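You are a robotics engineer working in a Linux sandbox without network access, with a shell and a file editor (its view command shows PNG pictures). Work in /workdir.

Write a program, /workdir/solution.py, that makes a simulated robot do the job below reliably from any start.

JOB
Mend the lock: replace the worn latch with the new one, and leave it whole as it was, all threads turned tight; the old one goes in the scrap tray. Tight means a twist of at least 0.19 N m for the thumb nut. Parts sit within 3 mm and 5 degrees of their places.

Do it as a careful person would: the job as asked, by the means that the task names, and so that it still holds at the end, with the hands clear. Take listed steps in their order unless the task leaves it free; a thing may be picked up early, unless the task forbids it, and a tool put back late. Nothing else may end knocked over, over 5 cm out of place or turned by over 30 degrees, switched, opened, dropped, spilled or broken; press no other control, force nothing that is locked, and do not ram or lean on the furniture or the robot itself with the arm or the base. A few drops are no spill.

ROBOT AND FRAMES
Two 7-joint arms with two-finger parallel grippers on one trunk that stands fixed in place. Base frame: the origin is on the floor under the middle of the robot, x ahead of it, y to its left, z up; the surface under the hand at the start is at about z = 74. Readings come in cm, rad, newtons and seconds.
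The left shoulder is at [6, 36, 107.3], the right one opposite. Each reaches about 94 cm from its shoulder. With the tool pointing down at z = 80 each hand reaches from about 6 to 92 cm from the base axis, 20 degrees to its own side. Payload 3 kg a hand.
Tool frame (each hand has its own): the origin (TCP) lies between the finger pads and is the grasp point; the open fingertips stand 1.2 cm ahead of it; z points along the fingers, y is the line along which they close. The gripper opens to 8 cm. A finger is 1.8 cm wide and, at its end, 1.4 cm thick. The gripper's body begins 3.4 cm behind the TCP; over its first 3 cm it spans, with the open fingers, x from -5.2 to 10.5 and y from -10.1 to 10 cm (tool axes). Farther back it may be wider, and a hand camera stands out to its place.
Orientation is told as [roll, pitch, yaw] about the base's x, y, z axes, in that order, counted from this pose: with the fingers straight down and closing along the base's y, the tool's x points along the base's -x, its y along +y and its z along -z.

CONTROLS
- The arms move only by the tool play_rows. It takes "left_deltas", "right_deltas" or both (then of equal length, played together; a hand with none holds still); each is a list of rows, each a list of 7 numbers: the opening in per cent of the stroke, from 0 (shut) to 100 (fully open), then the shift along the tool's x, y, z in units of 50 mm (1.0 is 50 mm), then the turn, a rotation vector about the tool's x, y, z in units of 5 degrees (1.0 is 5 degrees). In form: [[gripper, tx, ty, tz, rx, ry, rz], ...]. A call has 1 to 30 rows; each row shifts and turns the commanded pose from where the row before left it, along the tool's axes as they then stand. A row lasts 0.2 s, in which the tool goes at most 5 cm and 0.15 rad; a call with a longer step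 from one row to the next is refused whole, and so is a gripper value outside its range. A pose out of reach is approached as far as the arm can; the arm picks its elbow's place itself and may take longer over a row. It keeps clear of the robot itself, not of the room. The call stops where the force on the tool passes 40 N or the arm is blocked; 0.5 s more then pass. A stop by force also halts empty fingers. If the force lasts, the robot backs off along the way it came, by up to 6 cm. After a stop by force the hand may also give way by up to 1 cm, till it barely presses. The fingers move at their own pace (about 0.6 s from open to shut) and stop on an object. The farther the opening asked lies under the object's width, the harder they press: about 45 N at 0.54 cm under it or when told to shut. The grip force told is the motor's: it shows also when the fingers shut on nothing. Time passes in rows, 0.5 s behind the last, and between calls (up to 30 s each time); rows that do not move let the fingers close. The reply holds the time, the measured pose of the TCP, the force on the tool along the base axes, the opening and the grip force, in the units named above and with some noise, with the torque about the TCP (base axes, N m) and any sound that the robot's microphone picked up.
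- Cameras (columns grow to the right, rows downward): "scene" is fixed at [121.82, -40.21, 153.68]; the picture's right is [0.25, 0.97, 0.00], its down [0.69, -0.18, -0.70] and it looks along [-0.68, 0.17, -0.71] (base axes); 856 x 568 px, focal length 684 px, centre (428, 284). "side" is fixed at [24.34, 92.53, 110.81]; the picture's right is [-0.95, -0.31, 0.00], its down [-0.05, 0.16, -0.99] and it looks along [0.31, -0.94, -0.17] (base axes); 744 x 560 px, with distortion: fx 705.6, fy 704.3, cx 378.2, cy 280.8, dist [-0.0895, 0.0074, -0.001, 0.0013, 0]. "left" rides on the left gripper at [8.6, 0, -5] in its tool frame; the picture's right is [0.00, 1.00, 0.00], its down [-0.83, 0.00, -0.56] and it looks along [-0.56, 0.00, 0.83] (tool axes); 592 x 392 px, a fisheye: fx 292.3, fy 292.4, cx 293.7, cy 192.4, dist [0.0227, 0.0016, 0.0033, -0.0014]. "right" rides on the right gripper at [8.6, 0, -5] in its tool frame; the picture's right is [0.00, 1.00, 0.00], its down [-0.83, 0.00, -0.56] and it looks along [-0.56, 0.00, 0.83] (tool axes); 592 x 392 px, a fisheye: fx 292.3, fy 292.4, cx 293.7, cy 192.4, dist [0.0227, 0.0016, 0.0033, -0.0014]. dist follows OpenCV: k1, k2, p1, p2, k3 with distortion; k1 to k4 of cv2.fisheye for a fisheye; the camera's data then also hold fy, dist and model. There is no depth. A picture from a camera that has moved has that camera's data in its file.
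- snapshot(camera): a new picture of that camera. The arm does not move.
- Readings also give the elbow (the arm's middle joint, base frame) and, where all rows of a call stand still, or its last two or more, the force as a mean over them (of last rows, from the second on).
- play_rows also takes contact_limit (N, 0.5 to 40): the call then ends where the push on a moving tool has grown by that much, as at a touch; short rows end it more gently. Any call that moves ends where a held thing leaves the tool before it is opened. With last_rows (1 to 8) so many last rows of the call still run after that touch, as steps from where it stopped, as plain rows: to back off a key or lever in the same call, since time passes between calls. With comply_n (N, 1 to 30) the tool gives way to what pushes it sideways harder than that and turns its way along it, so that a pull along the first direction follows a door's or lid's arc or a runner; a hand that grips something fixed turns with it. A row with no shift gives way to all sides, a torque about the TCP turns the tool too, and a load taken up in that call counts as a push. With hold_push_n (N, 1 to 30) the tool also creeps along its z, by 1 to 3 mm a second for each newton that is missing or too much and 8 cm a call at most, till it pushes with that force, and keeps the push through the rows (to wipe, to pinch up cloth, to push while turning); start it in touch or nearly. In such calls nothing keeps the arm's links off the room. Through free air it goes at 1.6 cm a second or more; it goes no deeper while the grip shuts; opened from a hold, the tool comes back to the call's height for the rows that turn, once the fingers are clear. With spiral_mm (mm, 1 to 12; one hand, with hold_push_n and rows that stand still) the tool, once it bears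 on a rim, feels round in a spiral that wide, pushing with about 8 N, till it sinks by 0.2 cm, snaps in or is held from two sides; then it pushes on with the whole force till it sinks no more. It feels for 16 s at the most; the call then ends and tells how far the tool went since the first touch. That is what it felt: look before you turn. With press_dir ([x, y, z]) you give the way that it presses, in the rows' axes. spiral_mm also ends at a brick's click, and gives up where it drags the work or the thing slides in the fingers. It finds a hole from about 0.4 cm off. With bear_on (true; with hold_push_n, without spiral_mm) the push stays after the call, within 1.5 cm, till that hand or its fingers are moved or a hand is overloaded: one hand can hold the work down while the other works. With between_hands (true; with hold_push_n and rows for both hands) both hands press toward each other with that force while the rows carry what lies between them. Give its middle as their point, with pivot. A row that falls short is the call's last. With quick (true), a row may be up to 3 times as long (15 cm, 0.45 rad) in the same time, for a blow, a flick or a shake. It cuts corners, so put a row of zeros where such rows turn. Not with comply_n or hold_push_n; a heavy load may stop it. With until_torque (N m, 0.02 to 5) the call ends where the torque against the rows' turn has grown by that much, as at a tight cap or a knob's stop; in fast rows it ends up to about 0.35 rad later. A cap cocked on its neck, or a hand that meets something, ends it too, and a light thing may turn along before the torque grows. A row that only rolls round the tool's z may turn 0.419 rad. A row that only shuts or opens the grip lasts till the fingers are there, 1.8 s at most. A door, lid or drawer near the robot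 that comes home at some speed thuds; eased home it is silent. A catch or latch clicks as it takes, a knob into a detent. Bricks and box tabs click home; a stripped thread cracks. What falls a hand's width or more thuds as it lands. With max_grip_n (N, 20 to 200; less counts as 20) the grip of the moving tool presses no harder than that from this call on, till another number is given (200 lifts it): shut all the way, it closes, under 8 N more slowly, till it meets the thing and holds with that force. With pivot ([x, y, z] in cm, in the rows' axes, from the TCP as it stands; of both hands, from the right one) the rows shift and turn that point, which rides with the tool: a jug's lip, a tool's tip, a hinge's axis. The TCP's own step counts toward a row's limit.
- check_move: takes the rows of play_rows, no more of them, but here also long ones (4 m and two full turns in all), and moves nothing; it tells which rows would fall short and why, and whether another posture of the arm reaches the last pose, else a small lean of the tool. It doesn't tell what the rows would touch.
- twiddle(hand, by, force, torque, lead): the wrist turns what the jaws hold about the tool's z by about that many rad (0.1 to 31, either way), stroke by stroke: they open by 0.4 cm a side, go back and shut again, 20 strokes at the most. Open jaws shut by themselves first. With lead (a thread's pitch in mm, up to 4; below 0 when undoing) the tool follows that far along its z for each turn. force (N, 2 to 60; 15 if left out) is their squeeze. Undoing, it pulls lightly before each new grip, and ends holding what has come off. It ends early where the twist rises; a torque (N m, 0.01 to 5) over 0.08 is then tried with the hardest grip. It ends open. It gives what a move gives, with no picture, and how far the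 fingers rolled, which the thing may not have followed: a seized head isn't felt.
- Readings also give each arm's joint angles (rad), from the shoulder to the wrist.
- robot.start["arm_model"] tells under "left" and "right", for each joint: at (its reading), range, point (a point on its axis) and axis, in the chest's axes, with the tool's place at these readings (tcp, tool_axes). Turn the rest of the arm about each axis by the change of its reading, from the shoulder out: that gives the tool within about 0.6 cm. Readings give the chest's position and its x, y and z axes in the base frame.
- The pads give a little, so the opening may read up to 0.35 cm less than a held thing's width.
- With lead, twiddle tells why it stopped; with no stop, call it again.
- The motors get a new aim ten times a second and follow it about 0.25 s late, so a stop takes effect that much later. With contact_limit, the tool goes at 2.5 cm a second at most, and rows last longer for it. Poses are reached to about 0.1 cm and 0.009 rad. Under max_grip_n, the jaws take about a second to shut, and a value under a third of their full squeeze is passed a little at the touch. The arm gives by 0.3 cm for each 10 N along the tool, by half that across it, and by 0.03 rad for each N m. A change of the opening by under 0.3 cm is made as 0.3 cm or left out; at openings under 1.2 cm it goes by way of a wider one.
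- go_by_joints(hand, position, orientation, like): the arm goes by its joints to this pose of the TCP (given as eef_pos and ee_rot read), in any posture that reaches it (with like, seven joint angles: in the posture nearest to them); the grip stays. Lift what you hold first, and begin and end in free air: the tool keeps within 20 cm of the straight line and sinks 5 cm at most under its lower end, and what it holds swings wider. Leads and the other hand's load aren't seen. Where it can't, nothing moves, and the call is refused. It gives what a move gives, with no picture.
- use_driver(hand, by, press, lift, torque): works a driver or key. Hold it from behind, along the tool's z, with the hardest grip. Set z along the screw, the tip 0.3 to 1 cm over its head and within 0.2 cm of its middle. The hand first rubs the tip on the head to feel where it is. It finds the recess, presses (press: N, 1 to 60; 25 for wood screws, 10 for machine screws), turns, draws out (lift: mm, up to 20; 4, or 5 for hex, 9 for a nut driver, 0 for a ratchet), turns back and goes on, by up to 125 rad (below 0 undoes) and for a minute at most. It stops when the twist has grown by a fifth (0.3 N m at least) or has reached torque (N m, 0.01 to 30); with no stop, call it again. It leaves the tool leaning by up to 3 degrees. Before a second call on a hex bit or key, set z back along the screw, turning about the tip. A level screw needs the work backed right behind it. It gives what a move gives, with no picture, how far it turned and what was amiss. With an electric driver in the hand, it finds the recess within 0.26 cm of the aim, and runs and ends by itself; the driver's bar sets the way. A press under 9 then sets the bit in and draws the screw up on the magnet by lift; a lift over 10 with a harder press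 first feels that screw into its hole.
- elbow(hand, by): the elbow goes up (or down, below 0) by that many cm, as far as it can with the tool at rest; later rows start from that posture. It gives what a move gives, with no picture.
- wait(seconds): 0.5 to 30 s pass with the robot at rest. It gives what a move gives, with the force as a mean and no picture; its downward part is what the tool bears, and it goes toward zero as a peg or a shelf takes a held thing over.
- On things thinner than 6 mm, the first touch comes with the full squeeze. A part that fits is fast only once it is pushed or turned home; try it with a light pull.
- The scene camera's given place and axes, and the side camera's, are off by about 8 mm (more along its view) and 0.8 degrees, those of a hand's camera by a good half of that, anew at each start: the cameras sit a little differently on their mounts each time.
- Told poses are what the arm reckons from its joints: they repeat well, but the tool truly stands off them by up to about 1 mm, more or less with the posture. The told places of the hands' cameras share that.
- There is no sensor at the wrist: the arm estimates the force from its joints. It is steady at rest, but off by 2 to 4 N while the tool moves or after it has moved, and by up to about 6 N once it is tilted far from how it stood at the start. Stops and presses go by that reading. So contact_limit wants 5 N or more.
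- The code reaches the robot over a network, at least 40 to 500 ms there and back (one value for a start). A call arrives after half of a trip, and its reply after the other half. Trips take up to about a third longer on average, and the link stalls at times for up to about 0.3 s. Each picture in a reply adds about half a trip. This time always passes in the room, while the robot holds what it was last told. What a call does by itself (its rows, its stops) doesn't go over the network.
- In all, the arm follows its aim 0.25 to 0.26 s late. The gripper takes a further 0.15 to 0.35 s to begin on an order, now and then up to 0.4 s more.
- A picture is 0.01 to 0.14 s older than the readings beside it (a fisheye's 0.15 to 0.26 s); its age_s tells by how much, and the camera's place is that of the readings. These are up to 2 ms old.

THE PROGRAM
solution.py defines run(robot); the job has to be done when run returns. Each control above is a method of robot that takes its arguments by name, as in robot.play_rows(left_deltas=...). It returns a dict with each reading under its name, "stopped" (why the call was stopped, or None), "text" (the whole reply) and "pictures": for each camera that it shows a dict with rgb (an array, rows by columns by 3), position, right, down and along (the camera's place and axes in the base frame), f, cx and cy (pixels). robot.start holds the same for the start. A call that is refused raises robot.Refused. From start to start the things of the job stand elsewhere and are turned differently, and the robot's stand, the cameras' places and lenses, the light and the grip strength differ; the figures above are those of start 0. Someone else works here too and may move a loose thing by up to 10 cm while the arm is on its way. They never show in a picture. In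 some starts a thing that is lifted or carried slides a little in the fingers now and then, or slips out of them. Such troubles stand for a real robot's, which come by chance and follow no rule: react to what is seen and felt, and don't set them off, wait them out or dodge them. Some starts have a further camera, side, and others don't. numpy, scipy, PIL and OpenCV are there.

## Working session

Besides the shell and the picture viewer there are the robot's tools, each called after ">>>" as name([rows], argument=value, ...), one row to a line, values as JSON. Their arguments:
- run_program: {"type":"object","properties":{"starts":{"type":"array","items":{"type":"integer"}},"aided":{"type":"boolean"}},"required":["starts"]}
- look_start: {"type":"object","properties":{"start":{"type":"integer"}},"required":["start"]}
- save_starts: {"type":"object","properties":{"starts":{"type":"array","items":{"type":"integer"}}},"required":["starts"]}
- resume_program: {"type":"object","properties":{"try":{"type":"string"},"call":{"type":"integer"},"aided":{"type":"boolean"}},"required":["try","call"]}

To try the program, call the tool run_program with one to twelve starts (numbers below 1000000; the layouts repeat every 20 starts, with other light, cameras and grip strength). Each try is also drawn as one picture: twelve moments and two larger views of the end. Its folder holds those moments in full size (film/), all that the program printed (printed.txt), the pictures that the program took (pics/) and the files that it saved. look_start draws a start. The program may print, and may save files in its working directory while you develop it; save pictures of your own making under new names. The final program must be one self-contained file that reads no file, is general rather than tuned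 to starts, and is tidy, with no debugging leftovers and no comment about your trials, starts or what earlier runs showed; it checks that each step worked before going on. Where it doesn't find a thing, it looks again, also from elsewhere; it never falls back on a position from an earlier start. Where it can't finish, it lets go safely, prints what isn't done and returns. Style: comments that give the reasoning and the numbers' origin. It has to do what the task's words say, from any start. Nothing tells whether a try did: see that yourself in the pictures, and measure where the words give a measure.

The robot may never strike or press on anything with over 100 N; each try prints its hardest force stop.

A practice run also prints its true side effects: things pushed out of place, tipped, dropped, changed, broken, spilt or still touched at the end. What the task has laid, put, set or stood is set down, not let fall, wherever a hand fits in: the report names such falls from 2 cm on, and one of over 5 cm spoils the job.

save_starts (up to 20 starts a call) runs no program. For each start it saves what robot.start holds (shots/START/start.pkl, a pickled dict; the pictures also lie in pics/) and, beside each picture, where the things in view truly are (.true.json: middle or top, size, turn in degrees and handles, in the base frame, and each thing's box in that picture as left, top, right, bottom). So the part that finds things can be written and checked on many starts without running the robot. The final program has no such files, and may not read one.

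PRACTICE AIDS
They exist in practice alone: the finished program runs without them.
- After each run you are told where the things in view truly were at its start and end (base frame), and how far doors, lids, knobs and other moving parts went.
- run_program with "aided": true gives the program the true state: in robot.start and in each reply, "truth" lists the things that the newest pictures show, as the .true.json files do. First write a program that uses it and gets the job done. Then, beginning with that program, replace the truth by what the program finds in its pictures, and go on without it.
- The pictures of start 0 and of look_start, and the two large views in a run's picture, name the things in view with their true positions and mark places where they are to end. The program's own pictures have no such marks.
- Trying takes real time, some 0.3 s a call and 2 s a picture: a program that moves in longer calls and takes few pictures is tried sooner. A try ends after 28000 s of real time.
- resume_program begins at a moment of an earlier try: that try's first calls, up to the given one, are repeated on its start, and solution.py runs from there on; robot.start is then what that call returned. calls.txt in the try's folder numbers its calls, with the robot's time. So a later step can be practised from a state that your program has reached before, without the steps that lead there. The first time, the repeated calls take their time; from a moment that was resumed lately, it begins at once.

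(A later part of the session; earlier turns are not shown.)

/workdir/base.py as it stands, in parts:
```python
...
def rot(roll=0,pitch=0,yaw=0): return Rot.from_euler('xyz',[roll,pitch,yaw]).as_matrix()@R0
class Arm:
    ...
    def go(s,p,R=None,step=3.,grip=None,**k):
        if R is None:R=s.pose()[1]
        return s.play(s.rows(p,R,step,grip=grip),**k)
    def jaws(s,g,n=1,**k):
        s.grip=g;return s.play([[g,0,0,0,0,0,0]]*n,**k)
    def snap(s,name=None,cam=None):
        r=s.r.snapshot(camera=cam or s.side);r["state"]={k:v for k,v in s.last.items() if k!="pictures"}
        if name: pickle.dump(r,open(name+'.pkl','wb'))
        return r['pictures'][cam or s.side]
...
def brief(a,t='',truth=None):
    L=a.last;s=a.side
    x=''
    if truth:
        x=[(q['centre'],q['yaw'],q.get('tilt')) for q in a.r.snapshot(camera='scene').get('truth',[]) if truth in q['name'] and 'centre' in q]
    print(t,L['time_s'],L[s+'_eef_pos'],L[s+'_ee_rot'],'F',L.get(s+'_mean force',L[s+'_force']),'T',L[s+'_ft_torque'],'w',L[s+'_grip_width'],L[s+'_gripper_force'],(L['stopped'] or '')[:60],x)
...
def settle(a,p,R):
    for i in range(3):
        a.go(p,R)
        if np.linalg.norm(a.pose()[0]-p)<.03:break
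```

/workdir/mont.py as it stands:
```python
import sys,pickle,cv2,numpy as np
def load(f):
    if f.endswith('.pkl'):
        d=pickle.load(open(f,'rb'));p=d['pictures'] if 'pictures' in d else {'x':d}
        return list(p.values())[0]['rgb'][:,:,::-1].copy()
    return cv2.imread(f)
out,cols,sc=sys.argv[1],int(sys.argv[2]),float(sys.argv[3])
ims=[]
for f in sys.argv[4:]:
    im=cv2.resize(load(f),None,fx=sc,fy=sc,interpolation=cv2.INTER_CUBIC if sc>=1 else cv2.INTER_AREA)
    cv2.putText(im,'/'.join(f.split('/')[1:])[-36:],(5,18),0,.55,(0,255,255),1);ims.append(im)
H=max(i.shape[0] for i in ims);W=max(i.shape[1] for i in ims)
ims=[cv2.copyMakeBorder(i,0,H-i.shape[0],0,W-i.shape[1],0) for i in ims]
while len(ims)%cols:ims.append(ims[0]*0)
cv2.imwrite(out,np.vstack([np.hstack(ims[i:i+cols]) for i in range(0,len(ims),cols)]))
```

View /workdir/v/m1.png

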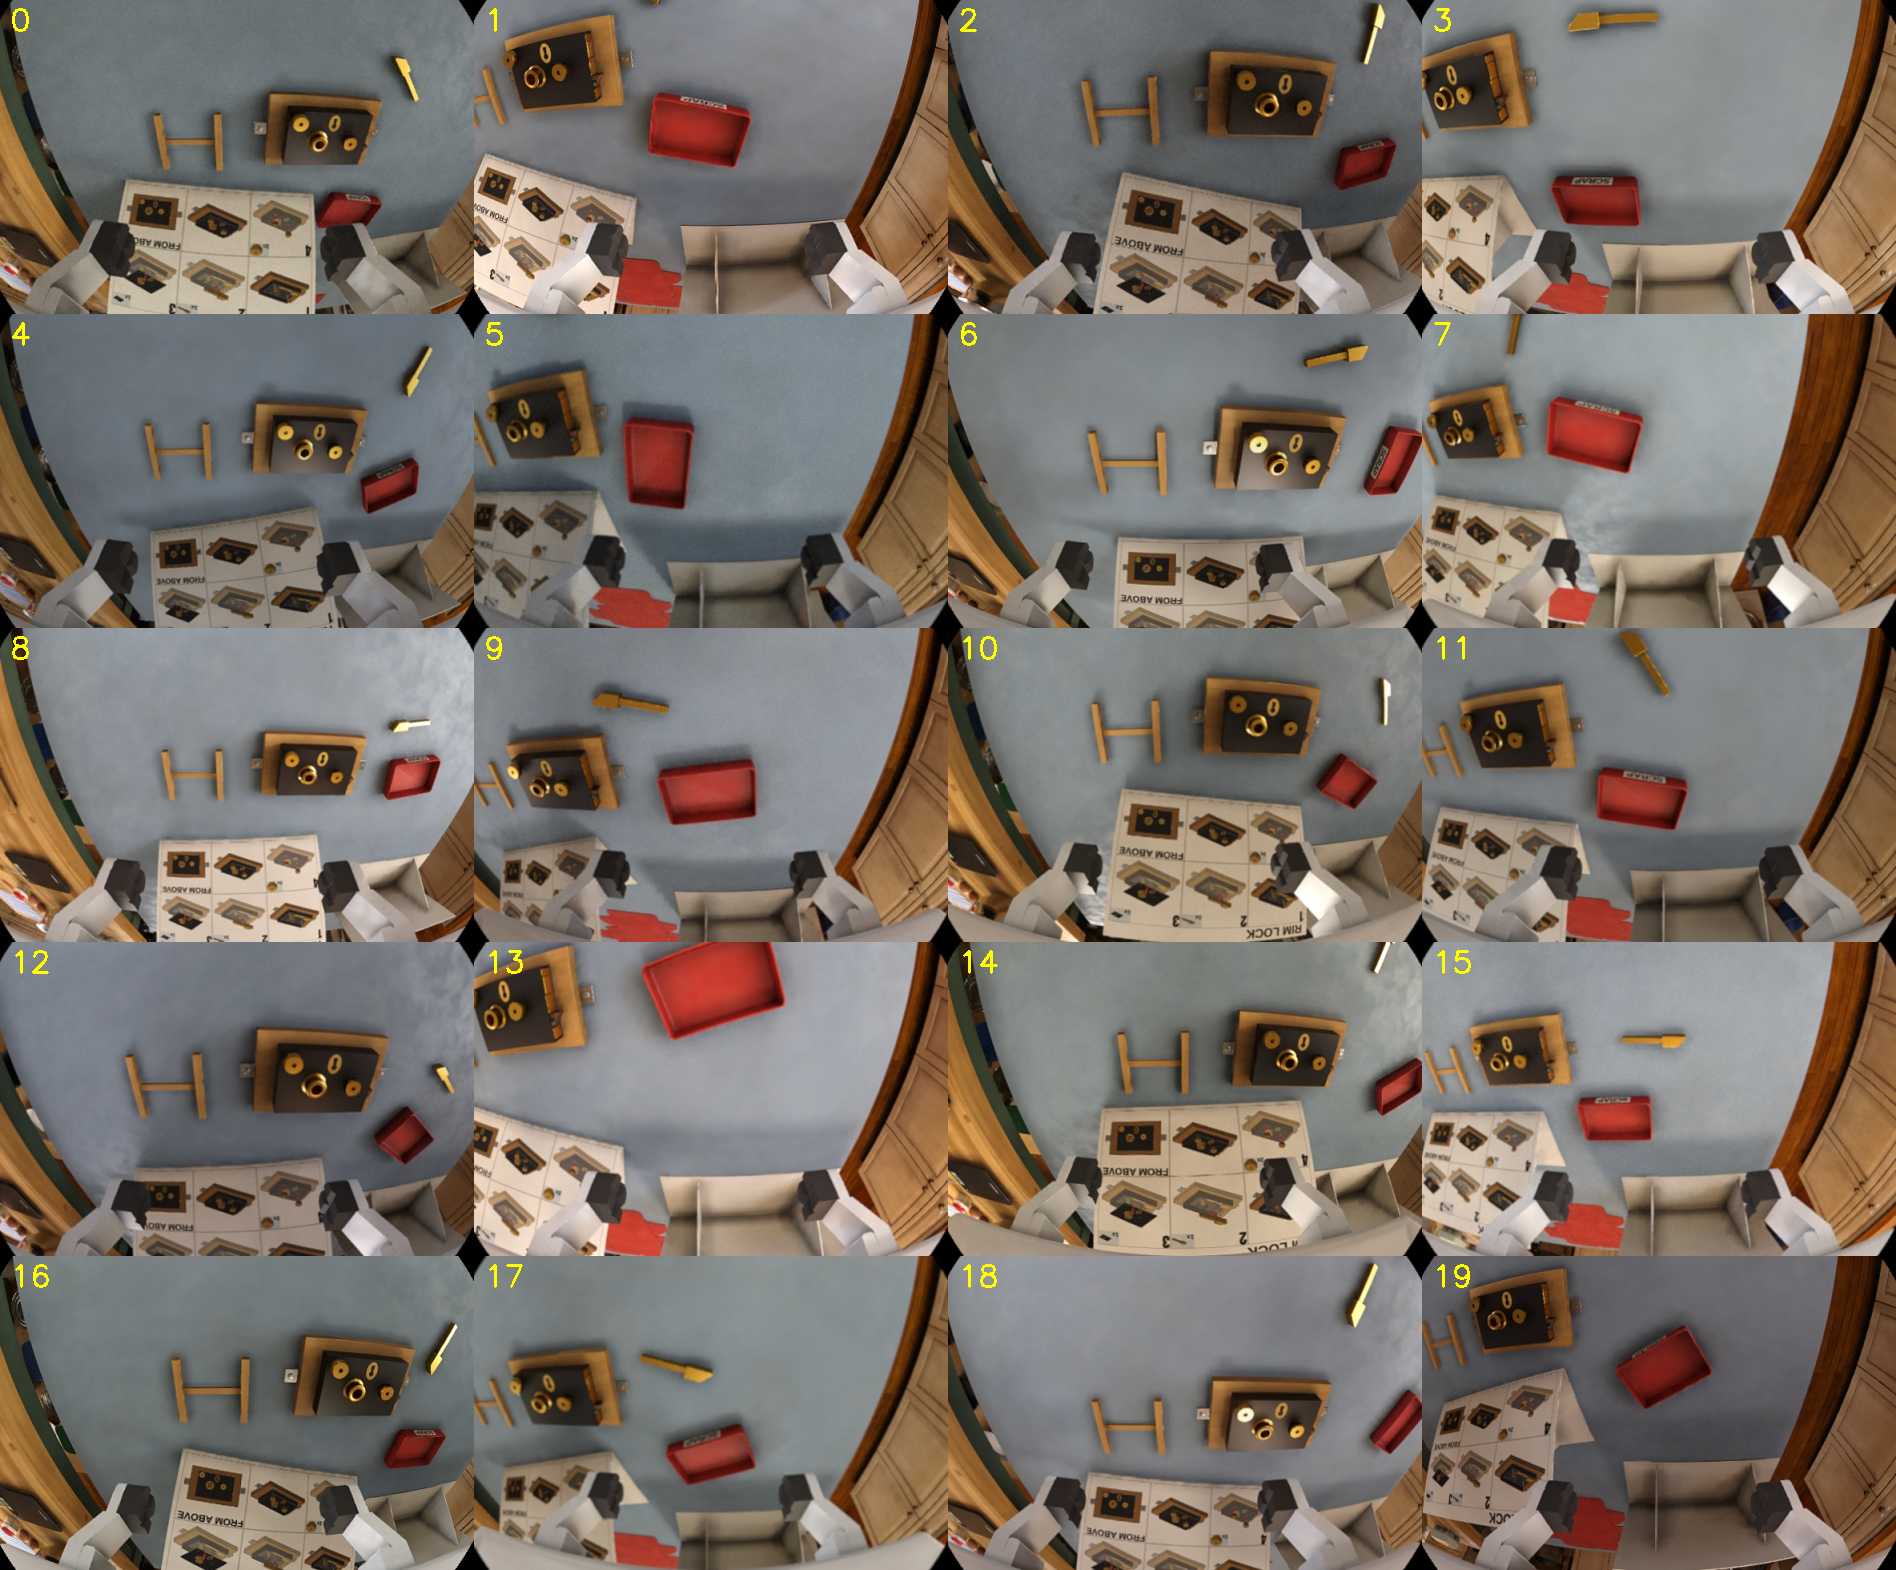

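```bash
cd /workdir; python3 -c "
from base import *
import glob
np.set_printoptions(precision=3,suppress=True)
for f in sorted(glob.glob('runs/003_start0/*.pkl'))+sorted(glob.glob('runs/011_start0/d*.pkl')):
    d=pickle.load(open(f,'rb'));p=d['pictures']['right'];s=d['state']
    R=rot(*s['right_ee_rot']);A=np.array([p['right'],p['down'],p['along']]).T
    N=np.array([[0,1,0],[-.8267,0,-.5627],[-.5627,0,.8267]]).T
    print(f,R.T@(p['position']-s['right_eef_pos']),Rot.from_matrix(R.T@A@N.T).as_rotvec(),s['right_ee_rot'])
"
cat base.py > solution.py; cat >> solution.py <<'E'
def run(robot):
    a=Arm(robot,'right');a.grip=30
    Y=np.pi/2
    # finger length: touch the table
    a.go([52,-14,85],rot(yaw=Y));a.go([52,-14,76.5]);a.go([52,-14,74],step=.15,contact_limit=5);brief(a,'table');a.snap('f0');a.go([52,-14,85])
    a.jaws(0);a.snap('f1');a.jaws(20);brief(a,'20');a.snap('f2')
    a.go([66.2,-19.4,84],rot(yaw=Y),grip=20);settle(a,[66.2,-19.4,81],rot(yaw=Y));a.snap('c0');a.go([66.2,-19.4,77.6],step=.3,contact_limit=6);brief(a,'at','worn');a.snap('c1')
    a.jaws(0,max_grip_n=200);brief(a,'grip','worn');a.snap('c2')
    a.go([66.2,-19.4,80],step=.2,contact_limit=15);brief(a,'lift','worn')
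    a.go([66.2,-19.4,85],step=1);a.last=robot.wait(seconds=.5);brief(a,'up','worn');a.snap('c3')
    a.last=robot.wait(seconds=10);brief(a,'up','worn');a.snap('c4')
    a.go([66,-2,85],step=2);a.go([66,-2,77]);a.go([66,-2,74.5],step=.2,contact_limit=6);brief(a,'down','worn');a.jaws(40);a.go([66,-2,85]);a.snap('c5');brief(a,'left','worn')
    a.grip=100
    a.go([69,-19,84],rot());a.snap('d1');a.go([66,-15,83],rot(yaw=1.57));a.snap('d2');a.go([66,-21,83],rot(yaw=-1.5));a.snap('d3')
    a.go([64,-19,85],rot(yaw=1));a.go([62,-19,84],rot(yaw=3.14));a.snap('d5');a.go([64,-19,85],rot(yaw=1.57))
    for i,y in enumerate((-.8,.77,2.34)):
        a.go([52.2,-5.3,85]);a.go(np.array([52.2,-5.3,81])+rot(yaw=y)[:,0]*-3,rot(yaw=y));a.snap(f'n{i}')
    a.go([52.2,-5.3,85])
E
```

```text
runs/003_start0/a0.pkl [ 8.62  -0.06  -4.973] [-0.001 -0.002 -0.001] [-0.002, 0.002, 0.0]
runs/003_start0/a1.pkl [ 8.64  -0.12  -4.893] [-0.    -0.002 -0.002] [0.0, 0.002, 0.0]
runs/003_start0/a10.pkl [ 8.748 -0.145 -4.928] [-0. -0. -0.] [0.005, -0.506, -0.002]
runs/003_start0/a2.pkl [ 8.66  -0.12  -4.943] [-0.001 -0.002 -0.002] [0.0, 0.002, 0.0]
runs/003_start0/a3.pkl [ 8.545 -0.053 -4.91 ] [-0.     0.    -0.003] [0.007, 0.0, -1.3]
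runs/003_start0/a4.pkl [ 8.56  -0.002 -4.95 ] [-0. -0.  0.] [0.002, 0.0, -1.571]
runs/003_start0/a5.pkl [ 8.625 -0.053 -4.934] [-0.001 -0.     0.001] [-0.004, 0.003, 0.002]
runs/003_start0/a6.pkl [ 8.602  0.013 -4.973] [-0.     0.     0.001] [0.002, 0.002, -0.799]
runs/003_start0/a7.pkl [ 8.65  -0.135 -4.96 ] [-0.001 -0.     0.001] [0.003, 0.0, 0.0]
runs/003_start0/a8.pkl [ 8.687 -0.05  -4.917] [-0.002  0.    -0.003] [0.0, -0.496, -0.007]
runs/003_start0/a9.pkl [ 8.731 -0.119 -4.963] [-0.001 -0.001  0.001] [-0.006, -0.503, 0.012]
runs/011_start0/d0.pkl [ 8.64  -0.013 -4.983] [-0.002 -0.002 -0.003] [-0.002, 0.002, 0.002]
runs/011_start0/d1.pkl [ 8.61  -0.096 -4.883] [-0.    -0.002 -0.   ] [0.0, 0.002, 0.004]
runs/011_start0/d2.pkl [ 8.71   0.002 -4.948] [ 0.001  0.    -0.   ] [-0.005, -0.002, 1.567]
runs/011_start0/d3.pkl [ 8.584 -0.036 -4.963] [-0.001  0.001 -0.002] [0.005, 0.002, -1.502]
runs/011_start0/d4.pkl [ 8.68  -0.078 -4.933] [-0.001  0.002 -0.002] [-0.007, -0.005, -1.501]
runs/011_start0/d5.pkl [ 8.61   0.079 -4.926] [0.    0.001 0.001] [-0.004, 0.004, 3.138]
```

>>> resume_program(try="runs/011_start0", call=198, aided=true)

```text
start 0: the program ran to its end; ended at 404 s after 57 calls; force stops 0; side effects: none; picture: runs/012_start0/film.png
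truly, at the start (base frame, cm): new latch middle [52.2, -5.3, 74.8], turned 44.0 degrees; lock cover middle [64.0, -21.0, 79.0], turned -90.0 degrees; thumb nut middle [63.6, -17.6, 79.2], turned -90.0 degrees; thumb nut middle [60.2, -27.0, 79.2], turned -90.0 degrees; worn latch middle [66.2, -17.8, 77.0], turned -90.0 degrees; lock scrap top [86.0, -8.7, 74.4], turned -100.0 degrees; cover rest middle [67.0, -45.5, 74.6], turned -90.0 degrees; leaflet middle [88.0, -41.2, 87.3], turned -95.0 degrees
truly, at the end (base frame, cm): new latch middle [52.2, -5.3, 74.8], turned 44.0 degrees; lock cover middle [67.0, -45.6, 76.2], turned -90.0 degrees; thumb nut middle [50.0, -24.0, 74.9], turned 75.0 degrees; thumb nut middle [50.0, -33.0, 74.9], turned 75.0 degrees; worn latch middle [66.1, -0.3, 74.8], turned -90.0 degrees; lock scrap top [86.0, -8.7, 74.4], turned -100.0 degrees; scrap tray middle [86.0, -8.7, 75.5], turned -100.0 degrees; cover rest middle [67.0, -45.5, 74.6], turned -90.0 degrees
STOP stopped in row 11 (right hand): the force on the tool changed by as much as was asked; the commanded pose now lies on the row's line, as far along as the tool got
table 319.1 [51.95, -13.97, 75.26] [0.0, 0.0, 1.567] F [0.5, 0.6, 1.7] T [-0.17, 0.15, 0.07] w 2.39 0.0 stopped in row 11 (right hand): the force on the tool change 
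20 323.4 [52.03, -13.97, 84.94] [0.0, 0.0, 1.567] F [0.06, 0.71, 0.05] T [-0.31, 0.01, -0.21] w 1.6 0.1  
at 331.8 [66.31, -19.4, 77.53] [0.005, 0.002, 1.569] F [1.8, -0.1, 1.2] T [-0.07, 0.23, -0.11] w 1.6 0.1  [([66.2, -17.8, 77.0], -90.0, 0)]
grip 333.2 [66.29, -19.41, 77.54] [0.005, 0.0, 1.569] F [0.82, -0.08, 1.3] T [-0.17, 0.28, -0.01] w 0.95 45.0  [([66.2, -17.8, 77.1], -90.0, 0)]
lift 336.9 [66.16, -19.37, 80.05] [0.005, 0.002, 1.569] F [1.9, 1.3, -0.4] T [-0.33, 0.28, -0.06] w 0.95 45.0  [([66.1, -17.8, 79.5], -90.0, 0)]
up 339.9 [66.21, -19.44, 84.99] [0.005, 0.002, 1.569] F [1.23, 0.0, -1.12] T [-0.22, 0.14, -0.12] w 0.95 45.5  [([66.2, -17.8, 84.5], -90.0, 0)]
up 351.0 [66.21, -19.44, 85.0] [0.005, 0.002, 1.569] F [1.29, -0.02, -1.19] T [-0.22, 0.14, -0.1] w 0.95 44.8  [([66.2, -17.8, 84.5], -90.0, 0)]
STOP stopped in row 12 (right hand): the force on the tool changed by as much as was asked; the commanded pose now lies on the row's line, as far along as the tool got
down 358.4 [66.11, -1.93, 75.34] [0.005, 0.002, 1.569] F [-0.4, 0.8, -0.5] T [-0.26, 0.09, 0.04] w 0.95 45.2 stopped in row 12 (right hand): the force on the tool change [([66.1, -0.3, 74.9], -90.0, 0)]
left 361.3 [65.91, -2.06, 84.96] [0.005, 0.002, 1.569] F [1.1, 1.3, -0.4] T [-0.34, 0.13, -0.12] w 3.14 0.1  [([66.1, -0.3, 74.8], -90.0, 0)]
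```

```bash
cd /workdir; R=runs/012_start0; cut -c1-250 $R/printed.txt; tail -1 $R/calls.txt;  python3 mont.py v/m1.png 3 1.05 $R/{f1,c0,c1,c2,c3,c4,d1,d2,d3}.pkl
```

```text
STOP stopped in row 11 (right hand): the force on the tool changed by as much as was asked; the commanded pose now lies on the row's line, as far along as the tool got
table 319.1 [51.95, -13.97, 75.26] [0.0, 0.0, 1.567] F [0.5, 0.6, 1.7] T [-0.17, 0.15, 0.07] w 2.39 0.0 stopped in row 11 (right hand): the force on the tool change 
20 323.4 [52.03, -13.97, 84.94] [0.0, 0.0, 1.567] F [0.06, 0.71, 0.05] T [-0.31, 0.01, -0.21] w 1.6 0.1  
at 331.8 [66.31, -19.4, 77.53] [0.005, 0.002, 1.569] F [1.8, -0.1, 1.2] T [-0.07, 0.23, -0.11] w 1.6 0.1  [([66.2, -17.8, 77.0], -90.0, 0)]
grip 333.2 [66.29, -19.41, 77.54] [0.005, 0.0, 1.569] F [0.82, -0.08, 1.3] T [-0.17, 0.28, -0.01] w 0.95 45.0  [([66.2, -17.8, 77.1], -90.0, 0)]
lift 336.9 [66.16, -19.37, 80.05] [0.005, 0.002, 1.569] F [1.9, 1.3, -0.4] T [-0.33, 0.28, -0.06] w 0.95 45.0  [([66.1, -17.8, 79.5], -90.0, 0)]
up 339.9 [66.21, -19.44, 84.99] [0.005, 0.002, 1.569] F [1.23, 0.0, -1.12] T [-0.22, 0.14, -0.12] w 0.95 45.5  [([66.2, -17.8, 84.5], -90.0, 0)]
up 351.0 [66.21, -19.44, 85.0] [0.005, 0.002, 1.569] F [1.29, -0.02, -1.19] T [-0.22, 0.14, -0.1] w 0.95 44.8  [([66.2, -17.8, 84.5], -90.0, 0)]
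STOP stopped in row 12 (right hand): the force on the tool changed by as much as was asked; the commanded pose now lies on the row's line, as far along as the tool got
down 358.4 [66.11, -1.93, 75.34] [0.005, 0.002, 1.569] F [-0.4, 0.8, -0.5] T [-0.26, 0.09, 0.04] w 0.95 45.2 stopped in row 12 (right hand): the force on the tool change [([66.1, -0.3, 74.9], -90.0, 0)]
left 361.3 [65.91, -2.06, 84.96] [0.005, 0.002, 1.569] F [1.1, 1.3, -0.4] T [-0.34, 0.13, -0.12] w 3.14 0.1  [([66.1, -0.3, 74.8], -90.0, 0)]
255 403.8 s play_rows
```

View /workdir/v/m1.png

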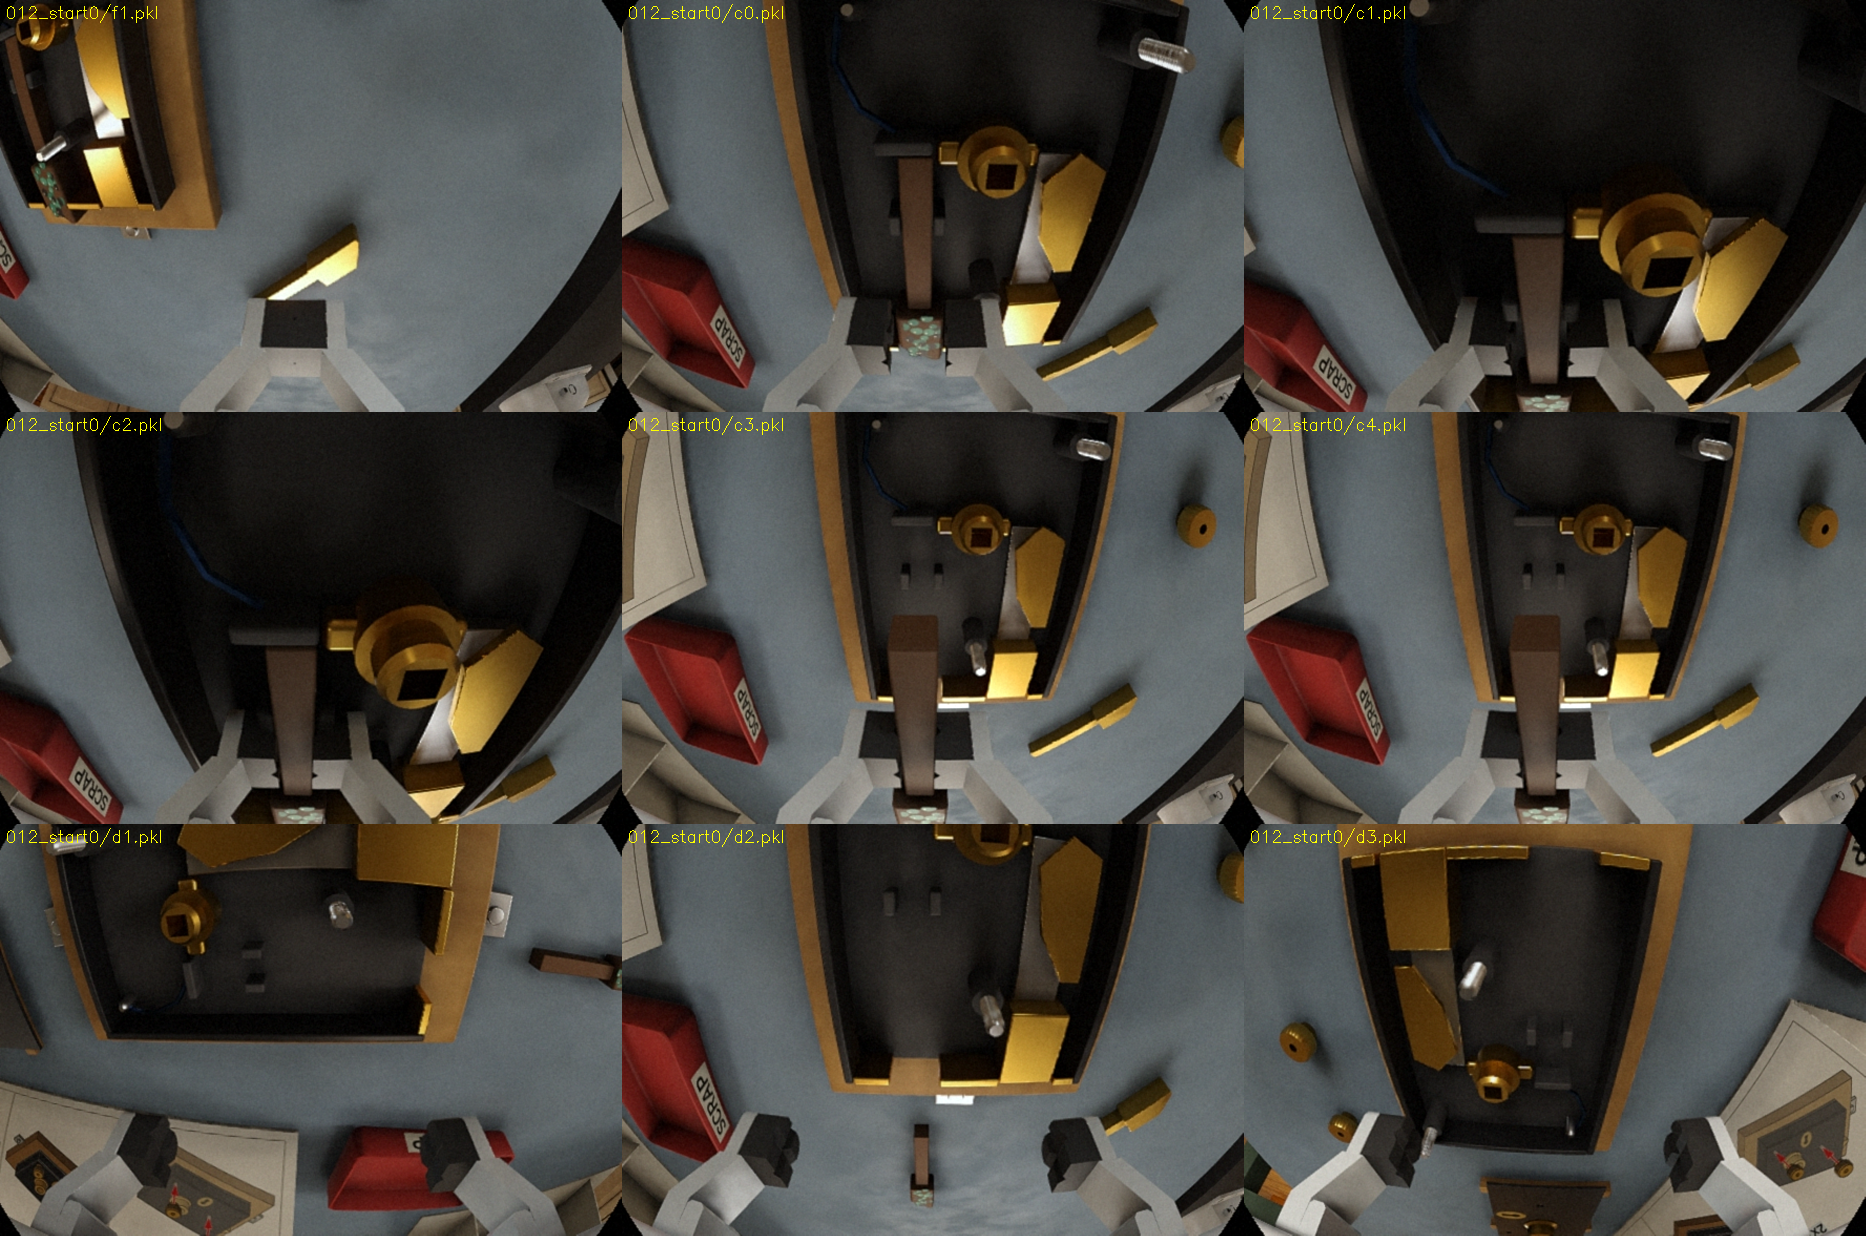

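```bash
cd /workdir; cat > eng.py <<'E'
import numpy as np, cv2, pickle
from scipy.spatial.transform import Rotation as Rot
from scipy.ndimage import gaussian_filter1d, map_coordinates
R0=np.diag([-1.,1,-1])
def pose(p=(0,0,0),R=np.eye(3)):
    T=np.eye(4);T[:3,:3]=R;T[:3,3]=p;return T
def screw(v): return pose(v[:3],Rot.from_rotvec(v[3:]).as_matrix())
def flat(x,y,z,yaw): return screw([x,y,z,0,0,yaw])
def put(T,P): return np.asarray(P,float)@T[:3,:3].T+T[:3,3]
inv=np.linalg.inv
s_,c_=np.sin(np.radians(34.25)),np.cos(np.radians(34.25))
MOUNT=pose([8.6,0,-5],np.array([[0,1,0],[-c_,0,-s_],[-s_,0,c_]]).T)
class View:
    def __init__(s,f,side='right',told=False):
        d=pickle.load(open(f,'rb'));p=d['pictures'][side];st=d.get('state',d);s.name=f
        s.rgb=p['rgb'];s.pic=p;s.width=st[side+'_grip_width']
        s.tool=pose(st[side+'_eef_pos'],Rot.from_euler('xyz',st[side+'_ee_rot']).as_matrix()@R0)
        s.told=pose(p['position'],Rot.from_matrix(np.array([p['right'],p['down'],p['along']]).T).as_matrix())
        s.cam=s.told if told else s.tool@MOUNT
        s.img=cv2.GaussianBlur(np.sqrt(s.rgb.astype(np.float32)/255),(0,0),.7)
    def project(s,v):
        p=s.pic;r=np.hypot(v[...,0],v[...,1])+1e-12;t=np.arctan2(r,v[...,2]);k=p['dist'];t2=t*t
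        d=t*(1+t2*(k[0]+t2*(k[1]+t2*(k[2]+t2*k[3]))))/r
        return np.stack([p['cx']+p['f']*d*v[...,0],p['cy']+p['fy']*d*v[...,1]],-1)
def rect(x0,x1,y0,y1): return np.array([[x0,y0],[x1,y0],[x1,y1],[x0,y1]],float)
def oval(x,y,a,b=None,n=32):
    t=np.arange(n)*2*np.pi/n;return np.c_[x+a*np.cos(t),y+(b or a)*np.sin(t)]
class Prism:
    """use: which edges count: t top rim, b bottom rim, v uprights, T top rim in silhouette only"""
    def __init__(s,poly,z0,z1,use='tbv',solid=True,counts=None):
        s.solid=solid;a=np.asarray(poly,float);b=np.roll(a,-1,0);d=b-a;L=np.linalg.norm(d,axis=1);t=d/L[:,None]
        n=np.c_[t[:,1],-t[:,0],0*L];up=np.array([0,0,1.]);smooth=len(a)>8
        s.N=np.vstack([n,up,-up]);s.D=np.r_[(n[:,:2]*a).sum(1),z1,-z0]
        s.counts=counts or [max(1,int(l/.3)) for l in L]+[max(1,int((z1-z0)/.3))]
        E=[]
        for i in range(len(a)):
            m=s.counts[i]
            for u in (np.arange(m)+.5)/m:
                q=a[i]+u*d[i]
                if 't' in use or 'T' in use:E.append([*q,z1,*t[i],0,*up,*(n[i] if solid else up),'T' in use])
                if 'b' in use or 'B' in use:E.append([*q,z0,*t[i],0,*-up,*n[i],'B' in use])
            if 'v' in use:
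                m=s.counts[-1]
                for u in (np.arange(m)+.5)/m:E.append([*a[i],z0+u*(z1-z0),*up,*n[i],*n[i-1],True])
        s.E=np.array(E,float).reshape(-1,13)
    def blocks(s,eye,P):
        a=s.N@eye-s.D;d=(P-eye)@s.N.T
        with np.errstate(divide='ignore',invalid='ignore'):t=-a/d
        t0=np.where(d<0,t,0).max(1);t1=np.where(d>0,t,1).min(1)
        return (np.minimum(t1,1)-np.maximum(t0,0))*np.linalg.norm(P-eye,axis=1)>.03
def visible(model,eye):
    E=np.vstack([m.E for m in model]);v=eye-E[:,:3]
    f1=(v*E[:,6:9]).sum(1)>0;f2=(v*E[:,9:12]).sum(1)>0
    ok=np.where(E[:,12]>0,f1!=f2,f1|f2)
    for m in model:
        if m.solid:ok[ok]&=~m.blocks(eye,E[ok,:3])
    return ok
def fingers(w):
    return [Prism(rect(-1.2,1.2,*sorted((g*(w/2-.15),g*(w/2+1.8)))),-1.1,1.4,'') for g in(-1,1)]+[Prism(rect(-1.6,1.6,*sorted((g*(w/2),g*(w/2+3.5)))),-5,-.6,'') for g in(-1,1)]
def measure(view,uv,nrm,reach):
    ss=np.arange(-reach-2,reach+2.01,.5);tan=np.c_[-nrm[:,1],nrm[:,0]]
    prof=0
    for o in(-1.5,0,1.5):
        q=(uv[:,None]+nrm[:,None]*ss[None,:,None]+o*tan[:,None]).astype(np.float32)
        prof=prof+np.stack([map_coordinates(view.img[...,c],[q[...,1],q[...,0]],order=1,mode='nearest') for c in range(3)],-1)/3
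    g=np.linalg.norm(gaussian_filter1d(prof,1.2,axis=1,order=1),axis=2)*2
    peak=(g[:,1:-1]>=g[:,:-2])&(g[:,1:-1]>g[:,2:])
    sc=np.sqrt(g[:,1:-1])*peak*np.exp(-.5*(ss[1:-1]/(.7*reach))**2)*(abs(ss[1:-1])<=reach)
    k=sc.argmax(1)+1;i=np.arange(len(k));a,b,c=g[i,k-1],g[i,k],g[i,k+1]
    off=ss[k]+.5*np.clip(.5*(a-c)/(a-2*b+c-1e-9),-1,1)
    return off,np.where(sc.max(1)>0,b,0)
def fit(views,build,x0,sig,reaches=(12,8,5,3,2,2),prior=None):
    """build(x)->(model, [object->camera transforms])"""
    x=np.array(x0,float);sig=np.array(sig,float);prior=x.copy() if prior is None else prior
    for reach in reaches:
        model,Ts=build(x);E=np.vstack([m.E for m in model]);obs=[]
        for v,T in zip(views,Ts):
            ok=visible(model,inv(T)[:3,3]);C=put(T,E[:,:3]);uv=v.project(C)
            ok&=(uv[:,0]>4)&(uv[:,0]<587)&(uv[:,1]>4)&(uv[:,1]<387)&(np.hypot(uv[:,0]-294,uv[:,1]-192)<315)
            for fg in fingers(v.width):ok[ok]&=~fg.blocks(MOUNT[:3,3],put(MOUNT,C[ok]))
            idx=np.nonzero(ok)[0];t=v.project(put(T,E[idx,:3]+.01*E[idx,3:6]))-uv[idx];t/=np.linalg.norm(t,axis=1)[:,None]+1e-12
            n=np.c_[t[:,1],-t[:,0]];off,g=measure(v,uv[idx],n,reach)
            obs.append((idx,uv[idx]+n*off[:,None],n,np.clip((g-.008)/.03,0,1)))
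        def res(x):
            model,Ts=build(x);P=np.vstack([m.E[:,:3] for m in model])
            return np.concatenate([((v.project(put(T,P[i]))-q)*n).sum(1) for v,T,(i,q,n,_) in zip(views,Ts,obs)])
        w0=np.concatenate([o[3] for o in obs]);r0=res(x)
        J=np.stack([(res(x+np.eye(len(x))[k]*1e-4)-r0)/1e-4 for k in range(len(x))],1);dx=0*x
        for it in range(8):
            r=r0+J@dx;w=w0/(1+(r/max(.5,reach/4))**2)**(1 if it<3 else 2)/4
            H=J.T@(J*w[:,None])+np.diag(sig**-2.);dx=dx-np.linalg.solve(H,J.T@(w*r)+(x+dx-prior)/sig**2)
        x=x+dx
    r=res(x);k=np.cumsum([0]+[len(o[0]) for o in obs])
    return x,dict(r=r,w=w0,obs=obs,per=[r[a:b] for a,b in zip(k,k[1:])],sd=np.sqrt(np.diag(inv(H))),good=np.mean((abs(r)<1)&(w0>.2)))
def draw(views,build,x,out,cols=3,sc=1.1,info=None,crop=None):
    model,Ts=build(x);E=np.vstack([m.E for m in model]);ims=[]
    for k,(v,T) in enumerate(zip(views,Ts)):
        im=cv2.resize((np.sqrt(v.rgb[:,:,::-1]/255)*255).astype(np.uint8),None,fx=sc,fy=sc,interpolation=cv2.INTER_CUBIC)
        idx=info['obs'][k][0] if info else np.nonzero(visible(model,inv(T)[:3,3]))[0]
        uv=v.project(put(T,E[idx,:3]))
        for j,q in enumerate(uv):
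            col=(0,255,0) if not info or (abs(info['per'][k][j])<1 and info['obs'][k][3][j]>.2) else (0,0,255)
            cv2.circle(im,(int(((q[0]+.5)*sc-.5)*16),int(((q[1]+.5)*sc-.5)*16)),16,col,-1,cv2.LINE_AA,4)
        if crop:
            c=(uv.mean(0)*sc).astype(int);im=cv2.getRectSubPix(im,crop,(int(c[0]),int(c[1])))
        ims.append(im)
    while len(ims)%cols:ims.append(ims[0]*0)
    cv2.imwrite(out,np.vstack([np.hstack(ims[i:i+cols]) for i in range(0,len(ims),cols)]))
E
cat > geo1.py <<'E'
from eng import *
np.set_printoptions(precision=3,suppress=True,linewidth=200)
F=['runs/003_start0/a%d.pkl'%i for i in (0,1,2,3,4,7,8)]+['runs/004_start0/b0.pkl']
names='bx by cx cy ex ey ea eb nr hr ct nt bt'.split()
d0=np.array([7.2,9.5,5.2,7.5,-3.3,.3,1.5,1.0,1.3,.3,4.3,6.1,1.8])
def lock(d,cnt=[None]*20):
    D=dict(zip(names,d));g=type('g',(),D)
    A=[(rect(-g.bx,g.bx,-g.by,g.by),0,g.bt,'Tv'),(rect(-g.cx,g.cx,-g.cy,g.cy),g.bt,g.ct,'Tv'),(oval(g.ex,g.ey,g.ea,g.eb),g.ct,g.ct,'t',False)]
    for x,y in((-.4,3.4),(-3.8,-6)):A+=[(oval(x,y,g.nr),g.nt-1.2,g.nt,'t'),(oval(x,y,g.hr,n=12),g.nt,g.nt,'t',False)]
    A+=[(oval(0,-2.3,1.8),g.ct,g.ct+1.7,'')]
    return [Prism(*a,counts=c) if len(a)==5 else Prism(*a,True,counts=c) for a,c in zip(A,cnt)]
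cnt=[m.counts for m in lock(d0)]
for told in(False,True):
    V=[View(f,told=told) for f in F]
    def build(x): return lock(x[10:],cnt),[inv(v.cam@screw(x[4:10]))@flat(*x[:4]) for v in V]
    x0=np.r_[64,-21,74,0,0,0,.6,0,0,0,d0]
    x,info=fit(V,build,x0,[1,1,.01,.05]+[.5]*3+[.02]*3+[.5]*10+[.01,.01,.5],reaches=(20,16,12,8,5,3,2,2))
    print(told,x[:10],dict(zip(names,x[10:].round(3).tolist())),info['good'],[np.median(abs(r)).round(2) for r in info['per']]);print(info['sd'])
    if not told:draw(V,build,x,'v/m1.png',info=info)
E
python3 geo1.py
```

```text
False [ 63.997 -20.991  74.      0.003   0.3     0.304   1.079  -0.002   0.001  -0.007] {'bx': 7.288, 'by': 8.561, 'cx': 5.191, 'cy': 7.491, 'ex': -3.315, 'ey': 0.388, 'ea': 1.529, 'eb': 1.031, 'nr': 1.225, 'hr': 0.312, 'ct': 4.301, 'nt': 6.1, 'bt': 0.592} 0.7636954503249768 [np.float64(0.31), np.float64(0.29), np.float64(0.99), np.float64(0.22), np.float64(0.53), np.float64(0.22), np.float64(0.22), np.float64(0.2)]
[0.009 0.011 0.01  0.002 0.014 0.017 0.02  0.001 0.001 0.001 0.032 0.058 0.01  0.017 0.014 0.015 0.015 0.013 0.009 0.014 0.009 0.009 0.089]
True [ 63.977 -21.059  73.999   0.001   0.321   0.426   1.086   0.003  -0.     -0.006] {'bx': 7.313, 'by': 8.597, 'cx': 5.181, 'cy': 7.446, 'ex': -3.28, 'ey': 0.359, 'ea': 1.518, 'eb': 1.045, 'nr': 1.217, 'hr': 0.324, 'ct': 4.299, 'nt': 6.101, 'bt': 0.494} 0.7155797101449275 [np.float64(0.38), np.float64(0.56), np.float64(0.95), np.float64(0.47), np.float64(0.33), np.float64(0.56), np.float64(0.75), np.float64(0.16)]
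[0.009 0.01  0.01  0.002 0.015 0.018 0.019 0.001 0.001 0.001 0.036 0.049 0.012 0.017 0.019 0.019 0.02  0.02  0.009 0.013 0.009 0.009 0.097]
```

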